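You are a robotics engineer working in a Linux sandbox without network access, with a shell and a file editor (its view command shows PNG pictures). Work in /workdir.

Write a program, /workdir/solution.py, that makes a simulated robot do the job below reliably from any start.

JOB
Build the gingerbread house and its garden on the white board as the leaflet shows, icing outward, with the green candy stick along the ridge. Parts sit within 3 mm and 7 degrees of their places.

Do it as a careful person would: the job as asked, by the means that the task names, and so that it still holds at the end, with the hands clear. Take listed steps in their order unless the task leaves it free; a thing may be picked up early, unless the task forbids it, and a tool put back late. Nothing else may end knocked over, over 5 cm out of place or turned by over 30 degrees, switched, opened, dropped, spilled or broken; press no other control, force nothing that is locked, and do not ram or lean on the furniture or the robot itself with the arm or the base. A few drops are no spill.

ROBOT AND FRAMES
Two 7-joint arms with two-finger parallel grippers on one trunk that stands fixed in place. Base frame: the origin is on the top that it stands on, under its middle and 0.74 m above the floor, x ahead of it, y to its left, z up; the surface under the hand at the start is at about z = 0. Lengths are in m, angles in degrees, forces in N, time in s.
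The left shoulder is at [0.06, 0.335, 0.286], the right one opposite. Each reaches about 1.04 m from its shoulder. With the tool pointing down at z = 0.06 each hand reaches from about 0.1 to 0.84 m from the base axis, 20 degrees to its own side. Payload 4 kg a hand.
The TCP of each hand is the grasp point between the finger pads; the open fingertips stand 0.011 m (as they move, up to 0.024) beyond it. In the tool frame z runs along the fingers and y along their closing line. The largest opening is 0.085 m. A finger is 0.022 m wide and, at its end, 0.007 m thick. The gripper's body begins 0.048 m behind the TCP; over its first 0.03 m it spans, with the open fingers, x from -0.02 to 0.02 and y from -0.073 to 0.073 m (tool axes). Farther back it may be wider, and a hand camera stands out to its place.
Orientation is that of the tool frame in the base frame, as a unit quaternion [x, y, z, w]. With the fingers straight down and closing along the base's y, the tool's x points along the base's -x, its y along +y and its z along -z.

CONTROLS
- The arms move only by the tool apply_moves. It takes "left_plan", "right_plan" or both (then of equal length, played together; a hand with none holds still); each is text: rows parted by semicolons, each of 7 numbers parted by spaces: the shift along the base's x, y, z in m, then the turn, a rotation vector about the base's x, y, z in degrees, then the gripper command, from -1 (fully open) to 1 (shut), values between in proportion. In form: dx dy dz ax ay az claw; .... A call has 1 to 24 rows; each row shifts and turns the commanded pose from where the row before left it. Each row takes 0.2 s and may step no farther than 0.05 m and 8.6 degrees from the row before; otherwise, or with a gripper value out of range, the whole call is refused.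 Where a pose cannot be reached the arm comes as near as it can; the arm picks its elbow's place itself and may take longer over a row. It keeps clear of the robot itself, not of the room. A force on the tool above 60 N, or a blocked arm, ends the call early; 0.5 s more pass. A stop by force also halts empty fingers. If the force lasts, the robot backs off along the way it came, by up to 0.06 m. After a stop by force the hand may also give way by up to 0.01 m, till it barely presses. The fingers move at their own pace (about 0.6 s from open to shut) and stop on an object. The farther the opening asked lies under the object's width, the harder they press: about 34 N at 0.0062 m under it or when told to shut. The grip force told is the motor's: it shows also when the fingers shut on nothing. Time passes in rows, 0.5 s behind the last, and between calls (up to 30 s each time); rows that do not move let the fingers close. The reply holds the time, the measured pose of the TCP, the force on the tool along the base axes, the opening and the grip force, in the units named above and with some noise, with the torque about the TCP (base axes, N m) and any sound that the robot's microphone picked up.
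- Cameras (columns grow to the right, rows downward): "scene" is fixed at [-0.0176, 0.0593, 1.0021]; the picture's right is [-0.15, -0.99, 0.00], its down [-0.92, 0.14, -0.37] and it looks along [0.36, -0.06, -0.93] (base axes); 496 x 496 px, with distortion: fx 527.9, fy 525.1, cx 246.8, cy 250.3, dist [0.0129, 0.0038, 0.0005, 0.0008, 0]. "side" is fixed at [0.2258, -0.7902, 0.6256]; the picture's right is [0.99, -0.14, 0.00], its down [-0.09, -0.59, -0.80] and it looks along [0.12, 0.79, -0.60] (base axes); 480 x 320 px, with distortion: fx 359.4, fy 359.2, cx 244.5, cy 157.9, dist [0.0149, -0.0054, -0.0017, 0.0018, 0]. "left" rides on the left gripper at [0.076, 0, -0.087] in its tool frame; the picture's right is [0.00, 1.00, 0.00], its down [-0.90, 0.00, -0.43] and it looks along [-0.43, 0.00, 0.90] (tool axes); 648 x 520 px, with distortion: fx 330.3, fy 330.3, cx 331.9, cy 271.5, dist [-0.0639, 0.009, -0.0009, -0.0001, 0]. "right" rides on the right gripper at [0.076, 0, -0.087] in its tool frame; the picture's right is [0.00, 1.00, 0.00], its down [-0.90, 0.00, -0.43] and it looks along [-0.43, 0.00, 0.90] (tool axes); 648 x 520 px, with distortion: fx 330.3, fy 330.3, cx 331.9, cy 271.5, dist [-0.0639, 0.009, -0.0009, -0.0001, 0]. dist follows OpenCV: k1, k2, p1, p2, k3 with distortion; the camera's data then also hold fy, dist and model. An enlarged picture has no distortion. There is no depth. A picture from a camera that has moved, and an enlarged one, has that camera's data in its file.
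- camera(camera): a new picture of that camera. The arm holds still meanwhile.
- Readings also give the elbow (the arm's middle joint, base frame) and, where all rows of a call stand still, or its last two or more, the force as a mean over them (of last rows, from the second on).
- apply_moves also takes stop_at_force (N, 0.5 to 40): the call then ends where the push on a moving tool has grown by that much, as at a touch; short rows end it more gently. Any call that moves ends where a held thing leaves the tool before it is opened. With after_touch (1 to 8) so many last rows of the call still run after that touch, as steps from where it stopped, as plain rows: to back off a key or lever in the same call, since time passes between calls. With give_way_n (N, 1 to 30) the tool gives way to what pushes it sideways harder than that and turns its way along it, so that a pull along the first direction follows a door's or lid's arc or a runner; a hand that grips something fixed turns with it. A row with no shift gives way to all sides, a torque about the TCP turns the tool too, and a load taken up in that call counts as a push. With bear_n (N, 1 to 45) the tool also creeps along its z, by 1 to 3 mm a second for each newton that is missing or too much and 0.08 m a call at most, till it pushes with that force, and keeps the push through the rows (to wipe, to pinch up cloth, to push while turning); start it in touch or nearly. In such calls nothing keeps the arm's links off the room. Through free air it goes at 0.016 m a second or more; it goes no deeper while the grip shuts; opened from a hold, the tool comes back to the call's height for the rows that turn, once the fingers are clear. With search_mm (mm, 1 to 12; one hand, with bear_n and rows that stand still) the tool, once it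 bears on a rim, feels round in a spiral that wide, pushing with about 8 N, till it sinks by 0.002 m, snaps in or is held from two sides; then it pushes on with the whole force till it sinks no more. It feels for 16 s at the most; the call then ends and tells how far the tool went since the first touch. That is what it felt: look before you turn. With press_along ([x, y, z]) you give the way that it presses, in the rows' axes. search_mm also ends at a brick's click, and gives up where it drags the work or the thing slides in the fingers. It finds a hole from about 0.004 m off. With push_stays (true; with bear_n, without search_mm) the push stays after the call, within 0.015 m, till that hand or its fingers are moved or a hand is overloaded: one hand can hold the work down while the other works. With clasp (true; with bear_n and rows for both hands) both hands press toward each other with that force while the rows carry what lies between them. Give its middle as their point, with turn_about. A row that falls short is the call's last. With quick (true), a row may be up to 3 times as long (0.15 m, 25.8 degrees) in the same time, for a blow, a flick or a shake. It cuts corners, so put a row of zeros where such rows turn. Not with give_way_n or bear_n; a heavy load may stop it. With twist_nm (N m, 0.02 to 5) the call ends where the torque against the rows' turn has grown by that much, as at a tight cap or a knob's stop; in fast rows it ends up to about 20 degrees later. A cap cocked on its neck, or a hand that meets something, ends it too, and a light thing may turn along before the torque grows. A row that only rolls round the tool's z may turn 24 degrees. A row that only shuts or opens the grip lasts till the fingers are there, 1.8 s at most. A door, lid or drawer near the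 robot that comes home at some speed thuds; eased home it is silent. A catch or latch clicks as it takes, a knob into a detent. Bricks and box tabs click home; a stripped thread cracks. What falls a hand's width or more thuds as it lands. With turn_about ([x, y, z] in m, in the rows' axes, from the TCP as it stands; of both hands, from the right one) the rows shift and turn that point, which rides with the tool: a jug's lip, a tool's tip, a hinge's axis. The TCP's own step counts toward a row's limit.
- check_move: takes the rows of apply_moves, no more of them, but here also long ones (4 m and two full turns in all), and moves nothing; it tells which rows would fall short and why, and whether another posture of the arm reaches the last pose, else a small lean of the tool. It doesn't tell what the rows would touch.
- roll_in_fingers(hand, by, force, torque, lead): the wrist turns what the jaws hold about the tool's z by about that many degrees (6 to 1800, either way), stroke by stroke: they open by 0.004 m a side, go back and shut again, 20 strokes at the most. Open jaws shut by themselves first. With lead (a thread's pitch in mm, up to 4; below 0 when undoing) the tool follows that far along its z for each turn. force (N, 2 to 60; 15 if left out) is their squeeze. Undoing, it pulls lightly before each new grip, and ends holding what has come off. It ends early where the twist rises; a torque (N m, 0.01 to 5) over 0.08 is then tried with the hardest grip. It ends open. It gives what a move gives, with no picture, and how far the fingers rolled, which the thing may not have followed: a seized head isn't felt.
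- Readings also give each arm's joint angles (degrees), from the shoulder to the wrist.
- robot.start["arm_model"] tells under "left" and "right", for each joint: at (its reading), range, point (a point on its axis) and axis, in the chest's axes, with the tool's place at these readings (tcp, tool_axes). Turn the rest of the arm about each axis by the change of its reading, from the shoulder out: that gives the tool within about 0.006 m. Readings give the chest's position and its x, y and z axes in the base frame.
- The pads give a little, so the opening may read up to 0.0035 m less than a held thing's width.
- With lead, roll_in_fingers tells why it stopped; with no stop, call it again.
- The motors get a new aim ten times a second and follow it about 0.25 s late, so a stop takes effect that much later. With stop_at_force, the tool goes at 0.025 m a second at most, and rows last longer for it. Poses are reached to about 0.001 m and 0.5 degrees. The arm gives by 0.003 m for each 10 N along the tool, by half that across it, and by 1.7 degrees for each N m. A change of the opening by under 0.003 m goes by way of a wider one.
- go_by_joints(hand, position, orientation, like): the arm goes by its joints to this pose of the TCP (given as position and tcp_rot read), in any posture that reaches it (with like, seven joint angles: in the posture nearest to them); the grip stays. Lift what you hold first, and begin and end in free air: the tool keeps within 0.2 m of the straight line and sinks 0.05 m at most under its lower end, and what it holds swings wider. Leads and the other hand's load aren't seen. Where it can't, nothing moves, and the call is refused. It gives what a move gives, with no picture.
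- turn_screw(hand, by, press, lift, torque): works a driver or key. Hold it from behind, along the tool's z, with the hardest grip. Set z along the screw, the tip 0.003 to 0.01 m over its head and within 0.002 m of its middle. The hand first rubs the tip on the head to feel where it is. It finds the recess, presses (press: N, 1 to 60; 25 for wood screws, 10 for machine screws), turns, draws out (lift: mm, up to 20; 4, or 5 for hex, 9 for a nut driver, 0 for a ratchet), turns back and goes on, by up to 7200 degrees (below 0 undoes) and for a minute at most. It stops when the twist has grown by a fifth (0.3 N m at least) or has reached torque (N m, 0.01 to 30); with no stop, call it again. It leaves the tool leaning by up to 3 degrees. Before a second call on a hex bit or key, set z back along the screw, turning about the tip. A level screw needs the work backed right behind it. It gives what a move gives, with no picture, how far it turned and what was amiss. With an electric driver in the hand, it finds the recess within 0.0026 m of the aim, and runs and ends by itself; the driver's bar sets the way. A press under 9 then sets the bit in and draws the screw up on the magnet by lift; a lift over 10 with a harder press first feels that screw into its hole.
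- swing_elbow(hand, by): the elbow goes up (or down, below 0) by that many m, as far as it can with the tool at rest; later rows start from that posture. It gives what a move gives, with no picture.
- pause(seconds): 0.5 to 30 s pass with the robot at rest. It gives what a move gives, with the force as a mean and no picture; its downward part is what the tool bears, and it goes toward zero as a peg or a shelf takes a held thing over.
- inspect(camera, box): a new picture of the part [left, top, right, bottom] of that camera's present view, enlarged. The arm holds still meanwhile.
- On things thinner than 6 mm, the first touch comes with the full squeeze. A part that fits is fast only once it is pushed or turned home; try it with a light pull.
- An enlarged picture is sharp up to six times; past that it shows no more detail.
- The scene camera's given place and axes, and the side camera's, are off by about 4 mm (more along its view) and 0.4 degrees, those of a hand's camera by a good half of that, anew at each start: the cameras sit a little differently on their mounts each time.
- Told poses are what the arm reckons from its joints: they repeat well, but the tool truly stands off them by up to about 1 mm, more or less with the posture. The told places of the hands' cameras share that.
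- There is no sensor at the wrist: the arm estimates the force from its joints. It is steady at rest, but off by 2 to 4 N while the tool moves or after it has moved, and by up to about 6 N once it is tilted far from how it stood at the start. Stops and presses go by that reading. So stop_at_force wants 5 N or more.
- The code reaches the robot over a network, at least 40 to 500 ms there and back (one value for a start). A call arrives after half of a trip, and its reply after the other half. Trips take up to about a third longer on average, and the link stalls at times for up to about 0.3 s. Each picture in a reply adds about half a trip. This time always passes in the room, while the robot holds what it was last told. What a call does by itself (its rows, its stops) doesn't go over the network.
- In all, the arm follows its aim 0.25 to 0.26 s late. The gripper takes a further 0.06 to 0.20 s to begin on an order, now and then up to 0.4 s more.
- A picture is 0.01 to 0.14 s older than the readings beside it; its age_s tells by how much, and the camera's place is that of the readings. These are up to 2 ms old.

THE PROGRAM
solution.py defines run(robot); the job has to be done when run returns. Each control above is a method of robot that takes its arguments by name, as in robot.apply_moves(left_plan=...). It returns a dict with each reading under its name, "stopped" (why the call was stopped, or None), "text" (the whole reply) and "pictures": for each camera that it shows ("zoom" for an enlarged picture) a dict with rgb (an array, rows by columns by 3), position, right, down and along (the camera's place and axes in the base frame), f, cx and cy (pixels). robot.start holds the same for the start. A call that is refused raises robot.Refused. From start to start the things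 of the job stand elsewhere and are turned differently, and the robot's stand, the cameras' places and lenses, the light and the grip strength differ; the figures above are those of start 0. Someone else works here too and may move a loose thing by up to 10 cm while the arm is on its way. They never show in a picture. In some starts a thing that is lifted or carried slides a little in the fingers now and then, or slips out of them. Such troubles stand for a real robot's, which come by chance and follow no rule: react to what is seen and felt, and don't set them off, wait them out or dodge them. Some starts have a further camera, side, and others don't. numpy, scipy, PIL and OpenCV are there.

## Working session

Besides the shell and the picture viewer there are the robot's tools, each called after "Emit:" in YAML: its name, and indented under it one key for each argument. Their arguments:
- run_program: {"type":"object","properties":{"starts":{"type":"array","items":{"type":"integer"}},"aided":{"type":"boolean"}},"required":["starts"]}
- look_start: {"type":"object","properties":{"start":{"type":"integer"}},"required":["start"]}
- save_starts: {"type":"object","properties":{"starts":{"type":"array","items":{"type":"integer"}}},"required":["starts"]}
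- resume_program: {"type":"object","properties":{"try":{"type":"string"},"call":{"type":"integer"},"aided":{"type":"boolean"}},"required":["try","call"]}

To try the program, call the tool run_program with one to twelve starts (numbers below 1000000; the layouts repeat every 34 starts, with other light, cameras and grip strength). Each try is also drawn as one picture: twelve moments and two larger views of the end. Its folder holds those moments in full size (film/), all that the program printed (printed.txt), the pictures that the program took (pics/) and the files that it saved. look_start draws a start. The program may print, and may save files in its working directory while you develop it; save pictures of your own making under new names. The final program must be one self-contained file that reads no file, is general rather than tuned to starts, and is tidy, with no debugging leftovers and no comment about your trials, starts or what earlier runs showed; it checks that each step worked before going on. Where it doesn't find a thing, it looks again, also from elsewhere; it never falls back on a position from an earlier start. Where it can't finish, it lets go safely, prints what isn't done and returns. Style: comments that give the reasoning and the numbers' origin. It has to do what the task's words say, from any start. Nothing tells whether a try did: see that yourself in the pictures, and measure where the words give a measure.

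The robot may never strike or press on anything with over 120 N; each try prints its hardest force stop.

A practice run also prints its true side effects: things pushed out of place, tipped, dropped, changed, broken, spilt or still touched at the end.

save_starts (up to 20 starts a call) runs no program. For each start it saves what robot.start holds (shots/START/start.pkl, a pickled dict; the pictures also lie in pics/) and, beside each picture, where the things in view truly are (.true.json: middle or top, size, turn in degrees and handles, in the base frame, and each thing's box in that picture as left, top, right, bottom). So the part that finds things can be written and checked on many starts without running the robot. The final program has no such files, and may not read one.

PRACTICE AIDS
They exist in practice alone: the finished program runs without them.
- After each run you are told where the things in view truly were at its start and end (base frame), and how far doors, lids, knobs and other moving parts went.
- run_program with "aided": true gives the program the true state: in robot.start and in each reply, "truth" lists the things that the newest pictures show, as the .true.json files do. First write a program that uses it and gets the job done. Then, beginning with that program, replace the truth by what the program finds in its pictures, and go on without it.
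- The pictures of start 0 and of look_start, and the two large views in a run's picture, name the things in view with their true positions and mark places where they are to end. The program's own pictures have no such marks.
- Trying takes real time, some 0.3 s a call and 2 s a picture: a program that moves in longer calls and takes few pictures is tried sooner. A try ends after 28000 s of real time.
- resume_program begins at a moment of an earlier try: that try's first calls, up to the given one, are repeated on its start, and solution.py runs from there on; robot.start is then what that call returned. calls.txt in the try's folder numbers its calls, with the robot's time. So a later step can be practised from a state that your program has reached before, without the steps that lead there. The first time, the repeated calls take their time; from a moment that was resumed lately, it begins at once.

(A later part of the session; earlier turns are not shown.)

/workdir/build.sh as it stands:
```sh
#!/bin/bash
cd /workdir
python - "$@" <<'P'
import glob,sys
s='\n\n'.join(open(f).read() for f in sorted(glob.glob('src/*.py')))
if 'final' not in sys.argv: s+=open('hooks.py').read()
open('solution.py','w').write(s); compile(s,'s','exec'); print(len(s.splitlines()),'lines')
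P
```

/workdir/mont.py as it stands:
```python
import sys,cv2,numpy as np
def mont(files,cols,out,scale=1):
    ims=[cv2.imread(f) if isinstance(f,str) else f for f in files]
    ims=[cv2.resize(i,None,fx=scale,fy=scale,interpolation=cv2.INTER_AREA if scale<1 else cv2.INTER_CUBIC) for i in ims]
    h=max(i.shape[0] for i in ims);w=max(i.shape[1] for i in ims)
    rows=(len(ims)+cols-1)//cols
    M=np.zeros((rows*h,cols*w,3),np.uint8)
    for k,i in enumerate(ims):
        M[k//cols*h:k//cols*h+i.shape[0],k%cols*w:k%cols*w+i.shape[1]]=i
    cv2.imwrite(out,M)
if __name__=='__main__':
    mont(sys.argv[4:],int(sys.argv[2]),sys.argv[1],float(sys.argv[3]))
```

```bash
cd /workdir && ./build.sh && wc -l src/*.py hooks.py && cat hooks.py && cat dev.py
```

```text
2253 lines
    91 src/a_math.py
   219 src/b_shapes.py
    82 src/c_kin.py
   244 src/d_vision.py
   111 src/e_room.py
   107 src/f_search.py
   152 src/g_kit.py
   434 src/h_plan.py
   216 src/i_hands.py
   210 src/j_survey.py
   288 src/k_job.py
    79 hooks.py
  2233 total


# ---- development hooks
RESUME, LIMIT, MAXFAIL, AFTER = None, 1500, 7, None
import pickle as _pk, os as _os, time as _time, sys as _sys, types as _types
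np.set_printoptions(precision=2, suppress=True, linewidth=200)
_os.makedirs("fits", exist_ok=True); _os.makedirs("state", exist_ok=True)
_fit, _call, _install, _print, _N, _clock = Hands.fit, Hands.call, Job.install, print, [0, 0, 0], [0.0]
class _Abort(BaseException): pass
def print(*a):
    with open("out.txt", "a") as f: _print("%4d %5.0f f%d" % (_N[1], _clock[0], _N[0]), *[str(x).replace("np.float64", "") for x in a], file=f)
    if str(a[0]).startswith(("!!", "not done", "the house", "stopped")): _print("%d" % _N[1], *a)
    if str(a[0]).startswith("!!"):
        _N[2] += 1
        if _N[2] > MAXFAIL: raise _Abort
_m = _types.ModuleType("sol"); _sys.modules["sol"] = _m
for _c in (Room, Arm, Thing, Shape, View, Chain, Seat):
    _c.__module__ = "sol"; setattr(_m, _c.__name__, _c)
_named = {**{("shape", k): v for k, v in SHAPES.items()}, **{("seat", s.name): s for g in STEPS for s in g}}
_ids = {id(v): k for k, v in _named.items()}
def _dump(obj, path):
    p = _pk.Pickler(open(path, "wb")); p.persistent_id = lambda o: _ids.get(id(o)); p.dump(obj)
def _load(path):
    p = _pk.Unpickler(open(path, "rb")); p.persistent_load = _named.get; return p.load()
View.__getstate__ = lambda v: {**v.__dict__, "rgb": v.rgb.astype(np.uint8)}
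View.__setstate__ = lambda v, d: v.__dict__.update(d, rgb=d["rgb"].astype(np.float32))
def _overlay(fit, k, scale=1.5):
    e = fit.edges[k]; im = cv2.resize(e.view.rgb[:, :, ::-1].astype(np.uint8), None, fx=scale, fy=scale, interpolation=cv2.INTER_CUBIC)
    for p, ww, d in zip(e.pixels, fit.matches[k][1], e.distinct):
        c = ((0, 255, 0) if ww > 0.12 else (0, 0, 255)) if d else ((255, 255, 0) if ww > 0.12 else (255, 0, 255))
        cv2.circle(im, tuple(np.round(((p + .5) * scale - .5) * 16).astype(int)), int(8 * scale), c, -1, cv2.LINE_AA, 4)
    return cv2.copyMakeBorder(im, 0, max(780 - im.shape[0], 0), 0, 0, 0)[:780]
def _fit2(self, views, loose, widths, *a, **k):
    keep = views[0].arm is not None or views[0].f > 700
    if keep:
        _N[0] += 1
        _dump((self.room, views, loose, widths, a, k), "fits/%03d.pkl" % _N[0])
    fit = _fit(self, views, loose, widths, *a, **k)
    if keep:
        cv2.imwrite("fits/%03d.jpg" % _N[0], np.hstack([_overlay(fit, j) for j in range(len(views))]))
    return fit
def _call2(self, control, **a):
    robot = self.robot
    class Spy:
        def __getattr__(_, name):
            def f(**k):
                _N[1] += 1
                r = getattr(robot, name)(**k); _clock[0] = r.get("clock", _clock[0])
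                with open("log.txt", "a") as o: o.write("%d %s %s\n -> %s\n" % (_N[1], name, str(k)[:300], r.get("text")))
                if name == "go_by_joints" or "sound" in r.get("text", ""): print("   *", name, [l for l in r["text"].splitlines() if "sound" in l], r.get("stopped"))
                return r
            return f
    if _clock[0] > LIMIT: raise _Abort
    self.robot = Spy()
    try: return _call(self, control, **a)
    finally: self.robot = robot
def _save(self):
    _dump((self.room, self.scene, self.scene_error, _N[:2]), "state/%03d.pkl" % _N[1])
def _install2(self, *a):
    _save(self); return _install(self, *a)
_look_over = Survey.look_over
def _look_over2(self):
    _save(self); return _look_over(self)
Hands.fit, Hands.call, Job.install, Survey.look_over = _fit2, _call2, _install2, _look_over2
_run = run
def run(robot):
    t0 = _time.time()
    if RESUME:
        def init(self, robot):
            self.robot = robot; self.room, self.scene, self.scene_error, _N[:2] = _load(RESUME)
        Job.__init__, Job.survey = init, AFTER or (lambda self: None)
    try:
        _run(robot)
    except _Abort:
        _print("ABORT")
    except Exception:
        import traceback
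        print(traceback.format_exc()); _print("CRASH", traceback.format_exc()[-300:])
    print("real", round(_time.time() - t0), "cpu", round(_time.process_time()))
import glob,pickle,time,json,sys
for _f in sorted(glob.glob('/workdir/src/*.py')): exec(compile(open(_f).read(),_f,'exec'))
np.set_printoptions(precision=2,suppress=True,linewidth=200)
def overlay(fit,k=0,scale=2,flip=False):
    e=fit.edges[k]; im=cv2.resize(e.view.rgb[:,:,::-1].astype(np.uint8),None,fx=scale,fy=scale,interpolation=cv2.INTER_CUBIC)
    m,w=fit.matches[k]
    for p,ww,d in zip(e.pixels,w,e.distinct):
        c=((0,255,0) if ww>0.12 else (0,0,255)) if d else ((255,255,0) if ww>0.12 else (255,0,255))
        cv2.circle(im,tuple(np.round(((p+.5)*scale-.5)*16).astype(int)),int(8*scale),c,-1,cv2.LINE_AA,4)
    return np.ascontiguousarray(im[::-1,::-1]) if flip else im
def tool(st,h): return pose(Rotation.from_quat(st[h+'_tcp_rot']).as_matrix(),1000*np.array(st[h+'_position']))
from mont import mont
def start(s): return pickle.load(open(f'/workdir/shots/{s}/start.pkl','rb'))
def truth_list(s):
    out={}
    for f in glob.glob(f'/workdir/shots/{s}/pics/*.true.json'):
        for t in json.load(open(f))['things']: out[(t['name'],tuple(t['centre']))]=t
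    return list(out.values())
def truth(things):
    """poses of board, racks, lollipop"""
    by={}
    for t in things: by.setdefault(t['name'],[]).append(t)
    c=lambda t:1000*np.array(t['centre'])
    R={}
    if 'slotted house board' in by: t=by['slotted house board'][0]; R['board']=flat(*c(t)[:2],t['yaw'],20)
    for n,off in (('gingerbread door gable',(0,23)),('gingerbread window gable',(0,-23))):
        if n in by: t=by[n][0]; R['large rack']=flat(*c(t)[:2],t['yaw'],22)@shift(*off)
    for n,off in (('gingerbread door piece',(30,115)),('pointed tree half',(30,-69)),('tabbed tree half',(30,-23))):
        if n in by: t=by[n][0]; R['small rack']=flat(*c(t)[:2],t['yaw'],22)@shift(*off)
    if 'lollipop' in by: R['lolli']=by['lollipop'][0]
    return R
def lolli_pose(t):
    c=1000*np.array(t['centre'])
    if t['tilt']<30 or t['tilt']>150: return shift(*c)@turn(x=180)@shift(z=-40)
    a=np.radians(t['yaw']-90); z=vec(np.cos(a)*.988,np.sin(a)*.988,.156)
    return level(pose(np.c_[z,z,z],c-40*z))
def true_room(s):
    S=start(s); R=truth(truth_list(s)); room=Room(S); room.unknown=[]
    for k in ('board','large rack','small rack'): room.things[k]=Thing(k,R[k])
    room.things['leaflet']=Thing('leaflet',pickle.load(open('/workdir/leaflets.pkl','rb'))[s])
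    for k,pl in RACK_PLACES.items(): room.parts+=[Thing(n,T,room.things[k],rack_seat(k,n,T)) for n,T in pl]
    if 'lolli' in R: room.parts.append(Thing('lollipop',lolli_pose(R['lolli'])))
    for a in room.arms: a.q=a.parked.copy(); a.T=a.chain.forward(a.q)[0][0]
    return room
def sub(p,*pairs):
    p='/workdir/src/'+p; s=open(p).read()
    for a,b in pairs:
        assert s.count(a)==1,(p,s.count(a),a); s=s.replace(a,b)
    open(p,'w').write(s)
import types as _types
_m=_types.ModuleType('sol'); sys.modules['sol']=_m
for _c in (Room,Arm,Thing,Shape,View,Chain,Seat): setattr(_m,_c.__name__,_c)
def load_fit(run,n):
    room,views,loose,widths,k=pickle.load(open(glob.glob(f'/workdir/runs/{run:03d}_*/fits/{n:03d}.pkl')[0],'rb'))
    for v in views: v.rgb=v.rgb.astype(np.float32)
    H=Job.__new__(Job); H.room=room
    return H,views,loose,widths,k
def load_room(run,s,n):
    room,views,loose,widths,k=pickle.load(open(f'/workdir/runs/{run:03d}_start{s}/fits/{n:03d}.pkl','rb'))
    for v in views: v.rgb=v.rgb.astype(np.float32)
    for t in list(room.things.values())+room.parts: t.shape=SHAPES[t.kind]
    H=Job.__new__(Job); H.room=room
    return H,views,loose,widths,k
SEATS={s.name:s for g in STEPS for s in g}

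_named = {**{("shape", k): v for k, v in SHAPES.items()}, **{("seat", s.name): s for g in STEPS for s in g}}
def _load(path):
    p = pickle.Unpickler(open(path, "rb")); p.persistent_load = _named.get; return p.load()
View.__setstate__ = lambda v, d: v.__dict__.update(d, rgb=d["rgb"].astype(np.float32))
def rundir(run,s=None): return glob.glob(f'/workdir/runs/{run:03d}_start{"*" if s is None else s}')[0]
def lf(run,s,n):
    room,views,loose,widths,*rest=_load(f'{rundir(run,s)}/fits/{n:03d}.pkl')
    if not hasattr(room,'unknown'): room.unknown=[]
    if not hasattr(room,'backdrop'): room.backdrop=Room(start(s%34)).backdrop
    for t in list(room.things.values())+room.parts: t.shape=SHAPES[t.kind]
    H=Job.__new__(Job); H.room=room
    return H,views,loose,widths,rest
def ls(run,s,n):
    H=Job.__new__(Job); H.room,H.scene,H.scene_error,_=_load(f'{rundir(run,s)}/state/{n:03d}.pkl'); return H
```

```bash
cd /workdir && cat src/k_job.py
```

```text
# ---------------------------------------------------------------- the job

class Job(Survey):

    def take(self, part, stop):
        """Grips the part where it stands or lies, or in the other hand, and frees it."""
        arm, grasp, holder = stop.arm, stop.grasp, part.base if part.base in self.room.arms else None
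        if not holder:
            part.put(stop.T, part.base)
        self.travel(arm, stop.before, grasp.opening(True))
        view = self.look(arm)
        if part.base and not holder:
            self.locate(part.base, view)
        seated = part.seat and part.base and (part.kind in LYING or any(near(part.local, T, 1.5, 3) for T in part.seat.poses))
        least = 0.25 if seated else 0.55  # gingerbread hardly stands out from a rack's wood
        if self.refit([view], slotted(part) if seated else adrift(part, 2, 1), least, FINE if seated else COARSE) < least:
            if not holder:
                part.lose()
            raise Failed("it isn't where it was")
        target = part.T @ grasp.T
        if not near(arm.T @ shift(z=BACK), target, 12, 12):
            raise Failed("it lies differently than it seemed from afar")
        stopped = (self.slide(arm, target @ shift(z=8 - BACK), target @ shift(z=-6), pace=5, stop_at_force=10)
                   or self.slide(arm, target, pace=3, stop_at_force=10))
        print(" at", step(arm.T, target).round(1))
        if stopped or not near(arm.T, target, 3, 2.5):
            self.back_off(arm)
            raise Failed(f"the fingers didn't get there: {stopped}")
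        if not self.grip(arm, part.thickness if grasp.width == 2 * PLATE else grasp.width, part.kind not in LYING):
            closed = arm.width
            self.fingers(arm, grasp.opening(True))
            self.back_off(arm)
            raise Failed(f"the fingers closed to {closed:.1f} mm")

        # The pads square the part and centre it.
        out, error = self.room.way_out(part.seat), step(inv(grasp.T), inv(arm.T) @ part.T)
        part.local, part.base, part.seat = moved(inv(grasp.T), error * (1, 0, 1, 0, 1, 0)), arm, None
        arm.load, arm.held_width, arm.held_grip = part, arm.width, arm.grip
        part.done, part.slid, part.false_alarms = False, not seated, 0
        if holder:
            holder.load = None
            self.fingers(holder, holder.held_width + 8)
            self.back_off(holder)
        elif self.slide(arm, shift(*out) @ arm.T, pace=5, stop_at_force=20):
            arm.load = None
            part.lose()
            self.fingers(arm, grasp.opening(False))
            self.back_off(arm)
            raise Failed("it doesn't come free")

    def still_held(self, arm, view, allowed):
        """Whether the hand's own camera shows the part in the fingers as expected, within allowed mm.

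        It sees the part edge on, or from above; that tells of a slide, but doesn't measure it.
        """
        part, before, candy = arm.load, arm.load.local, arm.load.kind in LYING
        support, length = self.fit([view], [gripped(part, 1, 2.5 if candy else 1)], FINE).of[part]
        pads = shift(z=15)
        distance, angle = apart(pads, part.local @ inv(before) @ pads)
        allowed += candy + part.false_alarms
        part.local = before
        part.slid = length > 20 and (support < 0.6 - 0.2 * part.false_alarms or distance > allowed
                                     or angle > allowed * (4 if candy or arm.held_width > 20 else 1.3))
        print(" held", round(support, 2), round(length), round(distance, 1), round(angle, 1), part.slid)
        return not part.slid

    def measure_load(self, arm):
        """Holds the part up to the scene camera, which measures it from the side against a finger."""
        part, before = arm.load, arm.load.local
        for q in self.room.showings(arm, self.scene)[:30:10]:
            self.travel(arm, q)
            own = self.look(arm)
            side = self.closer(self.scene, apply(part.T, part.shape.middle), part.shape.radius + 35)
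            side.arm, side.tool, side.width = arm, arm.T, arm.width
            fingers = self.fit([side], [], COARSE, [side], (5, 5, 3, 0.05, 0.05, 0.2)).support()
            print("  fingers", np.round(fingers, 2))
            for _ in range(2):
                self.refit([side, own], gripped(part, 5, 8), 0, COARSE[:3])
            if fingers[0] > 0.6 and self.refit([side, own], gripped(part, 1, 1), 0, FINE, shaky=[side],
                                               sigma=(1, 1, 2, 0, 0, 0.2)) > 0.75:
                middle = shift(*part.shape.middle)
                part.slid, part.false_alarms = False, (part.false_alarms + 1) * near(before @ middle, part.local @ middle, 1.5, 3)
                print(" measured", step(before @ shift(*part.shape.middle), part.local @ shift(*part.shape.middle)).round(1))
                return
            part.local = before
        raise Failed("it can't be made out in the fingers")

    def insert(self, part, stop):
        """Lines the part up over its seat and lowers it home. Tells how many mm the hand had left to go."""
        arm, seat, frame = stop.arm, stop.seat, self.room.frame(stop.seat)
        way, home = frame[:3, :3] @ seat.way, frame @ stop.release @ stop.place @ inv(part.local)

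        def over(height):
            return shift(*-height * way) @ home

        fingers = Solids(gripper_boxes(arm.width + 4))
        if (fingers.gaps(over(0) @ fingers.T, Solids(self.room.furniture()))[0] < -1.5
                or not near(arm.T, over(seat.depth + HOVER), 25, 25)):
            raise Failed("it has shifted too far in the fingers")
        # The arm stops within 1 mm of its aim; each of these steps takes out what the last one left.
        for height in (9, 5.5, 2):
            stopped = self.slide(arm, over(seat.depth + height), pace=3, stop_at_force=7)
            if stopped or not near(arm.T, over(seat.depth + height), 3, 2.5):
                print("  early stop", height, stopped)
                break
        else:
            print("  line", step(arm.T, over(seat.depth + height)).round(1))
            self.slide(arm, over(-1), pace=2.5 if seat.depth < 30 else 4, stop_at_force=7)
            if part.kind in LYING and seat.depth > 10 and step(arm.T, over(0))[:3] @ way > 8:
                # Candy is gripped firmly enough to feel round for its hole.
                r = self.call("apply_moves", **self.plan(arm, [arm.T] * 3), bear_n=8, search_mm=4, press_along=way.tolist())
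                print("  search", r["stopped"], r["text"].splitlines()[-1])
        print(" in", round(step(arm.T, over(0))[:3] @ way, 1), step(arm.T, over(0)).round(1))
        return step(arm.T, over(0))[:3] @ way

    def leave(self, part, stop):
        arm, seat, base = stop.arm, stop.seat, self.room.things.get(stop.seat.base)
        self.travel(arm, stop.before)
        view = self.look(arm)
        if base:
            self.locate(base, view)
        if not self.still_held(arm, view, 1.6):
            raise Failed("it has slid in the fingers")
        left = self.insert(part, stop)
        # The grip is so light that a part which meets a rim slides in the fingers rather than stops the hand.
        home = left < 3 and self.still_held(arm, self.look(arm), 3.5)
        # Halfway down a cross slot it can't fall any more, and mostly drops home once it is let go.
        if not home and not (seat.depth > 50 and left < 35):
            out, part.slid = self.room.way_out(seat), True
            self.slide(arm, shift(*out - left * unit(out)) @ arm.T, pace=5)
            raise Failed("it didn't go in")
        arm.load, part.local, part.base, part.seat, part.slid = None, stop.place, base, seat, False
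        self.fingers(arm, stop.grasp.opening(False))
        self.back_off(arm)
        self.verify(part, self.look(arm), home)

    def verify(self, part, view, went_home):
        """Makes sure that a part which was let go sits in its seat; from further sides, while that isn't clear."""
        place, base, middle = part.local, part.base, shift(*part.shape.middle)
        views = [self.align(view, base) if base else view]

        def sits():
            """The job allows 3 mm and 7 degrees. Sideways the seat holds the part; there, more is an error of sight."""
            error = step(place @ middle, part.local @ middle)
            free = place[:3, 2] if part.kind == "stick" else part.seat.way
            print(" verify", len(views), error.round(1))
            return abs(error[:3] @ free) < 2.4 and np.linalg.norm(error[:3]) < 3.8 and np.linalg.norm(error[3:]) < 6

        least = 0.8 if base is self.room.things["board"] else 0.3  # gingerbread hardly stands out from a rack's wood
        if not (base and went_home and self.refit(views, slotted(part), least) > least and sits()):
            for _ in range(2):
                part.local, normal, last = place, part.T[:3, 0 if part.kind == "stick" else 1], views[-1].T[:3, 2]
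                view = self.visit(self.room.arms, outline_points(part), 210, OBLIQUE + (0, 15, 30), without=[part],
                                  liking=lambda sight: (0.5 + 0.5 * np.abs(sight @ normal)) * (1 - (sight @ last).clip(0) ** 4))
                views.append(self.align(view, base) if base else view)
                tries = []
                for height in (0, 10, 30):
                    part.local = shift(*-part.seat.way * height) @ place
                    tries.append((self.refit(views, adrift(part, 3, 4), 0, COARSE if tries else FINE), part.local))
                    if tries[-1][0] > 0.9:
                        break
                support, part.local = max(tries, key=lambda item: item[0])
                if support > 0.8:
                    break
            if support < 0.6:
                part.local = place
                part.lose()
                raise Failed("it isn't where it was let go")
        if sits():
            part.done = any(part.seat in seats for seats in STEPS)
            if part.kind not in LYING:
                part.local = place

    def install(self, seat, parts):
        """Fills the seat with one of the parts. After any trouble, it plans anew from what is then known."""
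        room, surprised = self.room, False
        parts = [part for part in parts if not part.done]
        for _ in range(14):
            stop = None
            try:
                for arm in room.arms:
                    if arm.load and arm.load.slid:
                        self.measure_load(arm)
                if surprised or all(part.lost for part in parts):
                    self.look_over()
                if all(part.lost for part in parts):
                    self.find(parts[0])
                cost, part, stops = room.choose([part for part in parts if not part.lost], seat)
                print("plan", seat.name, round(cost, 1), [(s.task, s.arm.name, s.seat and s.seat.name) for s in stops][1:],
                      stops[0].grasp.width, stops[0].grasp.T[:3, 2].round(2), apply(stops[0].grasp.T, vec(0, 0, 24)).round())
                parts, surprised = [part], False
                for stop in stops:
                    if stop.task == "take":
                        self.take(part, stop)
                    elif stop.task == "offer":
                        self.travel(stop.arm, stop.before)
                    elif stop.task == "leave":
                        self.leave(part, stop)
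                    if stop.task == "leave" or part.slid:
                        break
                if part.done:
                    return True
            except Failed as trouble:
                print(f"!! {seat.name}: {trouble}")
                if isinstance(trouble, NoWay) and surprised:
                    return False
                surprised = not parts[0].slid
                if stop and surprised and not parts[0].lost:
                    room.setbacks.append((stop.arm, stop.T @ stop.grasp.T))
        return False

    def review(self):
        """Looks at the whole board from two sides; later steps could have disturbed what was built before."""
        board, parts = self.room.things["board"], [part for part in self.room.parts if part.done]
        points, seen = np.array([apply(p.T, p.shape.middle) for p in parts]), {}
        for side in (1, -1):
            best = board.T[:3, :3] @ unit(vec(0.5 * side, 0.6, -1))
            view = self.visit(self.room.arms, points, 280, (-15, 0, 15, 30, 45, 60), without=parts,
                              liking=lambda sight: (sight @ best).clip(0) ** 3)
            self.locate(board, view)
            fit = self.fit([view], [standing(board, 0.5)], FINE[2:])
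            for part in parts:
                share, length = fit.of[part]
                if length > 30 and share >= seen.get(part, (0, None))[0]:
                    seen[part] = share, view
            print("review", [(p.kind[:6], round(fit.of[p][0], 2), round(fit.of[p][1])) for p in parts])
        for part, (share, view) in seen.items():
            if share < 0.5:
                part.done = False
                self.verify(part, view, True)

    def put_down(self, arm):
        """Leaves what the arm holds where it is safe: in an opening of a rack, or just over a free spot of the table."""
        room, part = self.room, arm.load
        held = [Grasp(inv(part.local), arm.held_width, 0)]
        seats = [seat for seat in room.spare_seats(part) if seat.base not in ("board", None)]
        for spot in room.free_spots(part):
            poses = [T @ pose(part.T[:3, :3], (0, 0, 0)) @ shift(*-part.shape.middle) for T in spun(spot, 8)]
            seats.append(Seat("the table", part.kind, [shift(z=-apply(T, part.shape.corners)[:, 2].min()) @ T for T in poses],
                              0, releases=[shift(z=2), shift(z=15)], base=None))
        for seat in seats:
            for _, (stop,) in sorted(room.placings(part, seat, seat.poses, held), key=lambda plan: plan[0])[:2]:
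                try:
                    self.leave(part, stop)
                except Failed as trouble:
                    print(f"putting the {part.kind} down: {trouble}")
                if not arm.load:
                    return

    def open_seats(self):
        filled = [part.seat for part in self.room.parts if part.done]
        return [left for seats in STEPS for left in [[seat for seat in seats if seat not in filled]] if left]

    def build(self):
        """Takes the leaflet's steps in their order; a step that fails ends the job, since later ones rest on it."""
        for _ in range(2):
            for seats in self.open_seats():
                for seat, parts in self.room.order(seats):
                    if not self.install(seat, parts):
                        return
            try:
                self.review()
            except Failed as trouble:
                print(f"checking the house: {trouble}")
            if not self.open_seats():
                return

    def clear(self):
        """Empties the hands and takes them away."""
        for arm in sorted(self.room.arms, key=lambda arm: arm.T[2, 3]):
            try:
                if arm.load:
                    self.put_down(arm)
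                self.park(arm)
            except Failed as trouble:
                print(f"clearing the {arm.name} hand: {trouble}")


def run(robot):
    job = Job(robot)
    try:
        job.survey()
        job.build()
    except Failed as trouble:
        print(f"stopped: {trouble}")
    job.clear()
    left = [seat.name for seats in job.open_seats() for seat in seats]
    print("not done: " + ", ".join(left) if left else "the house and its garden are built")
```

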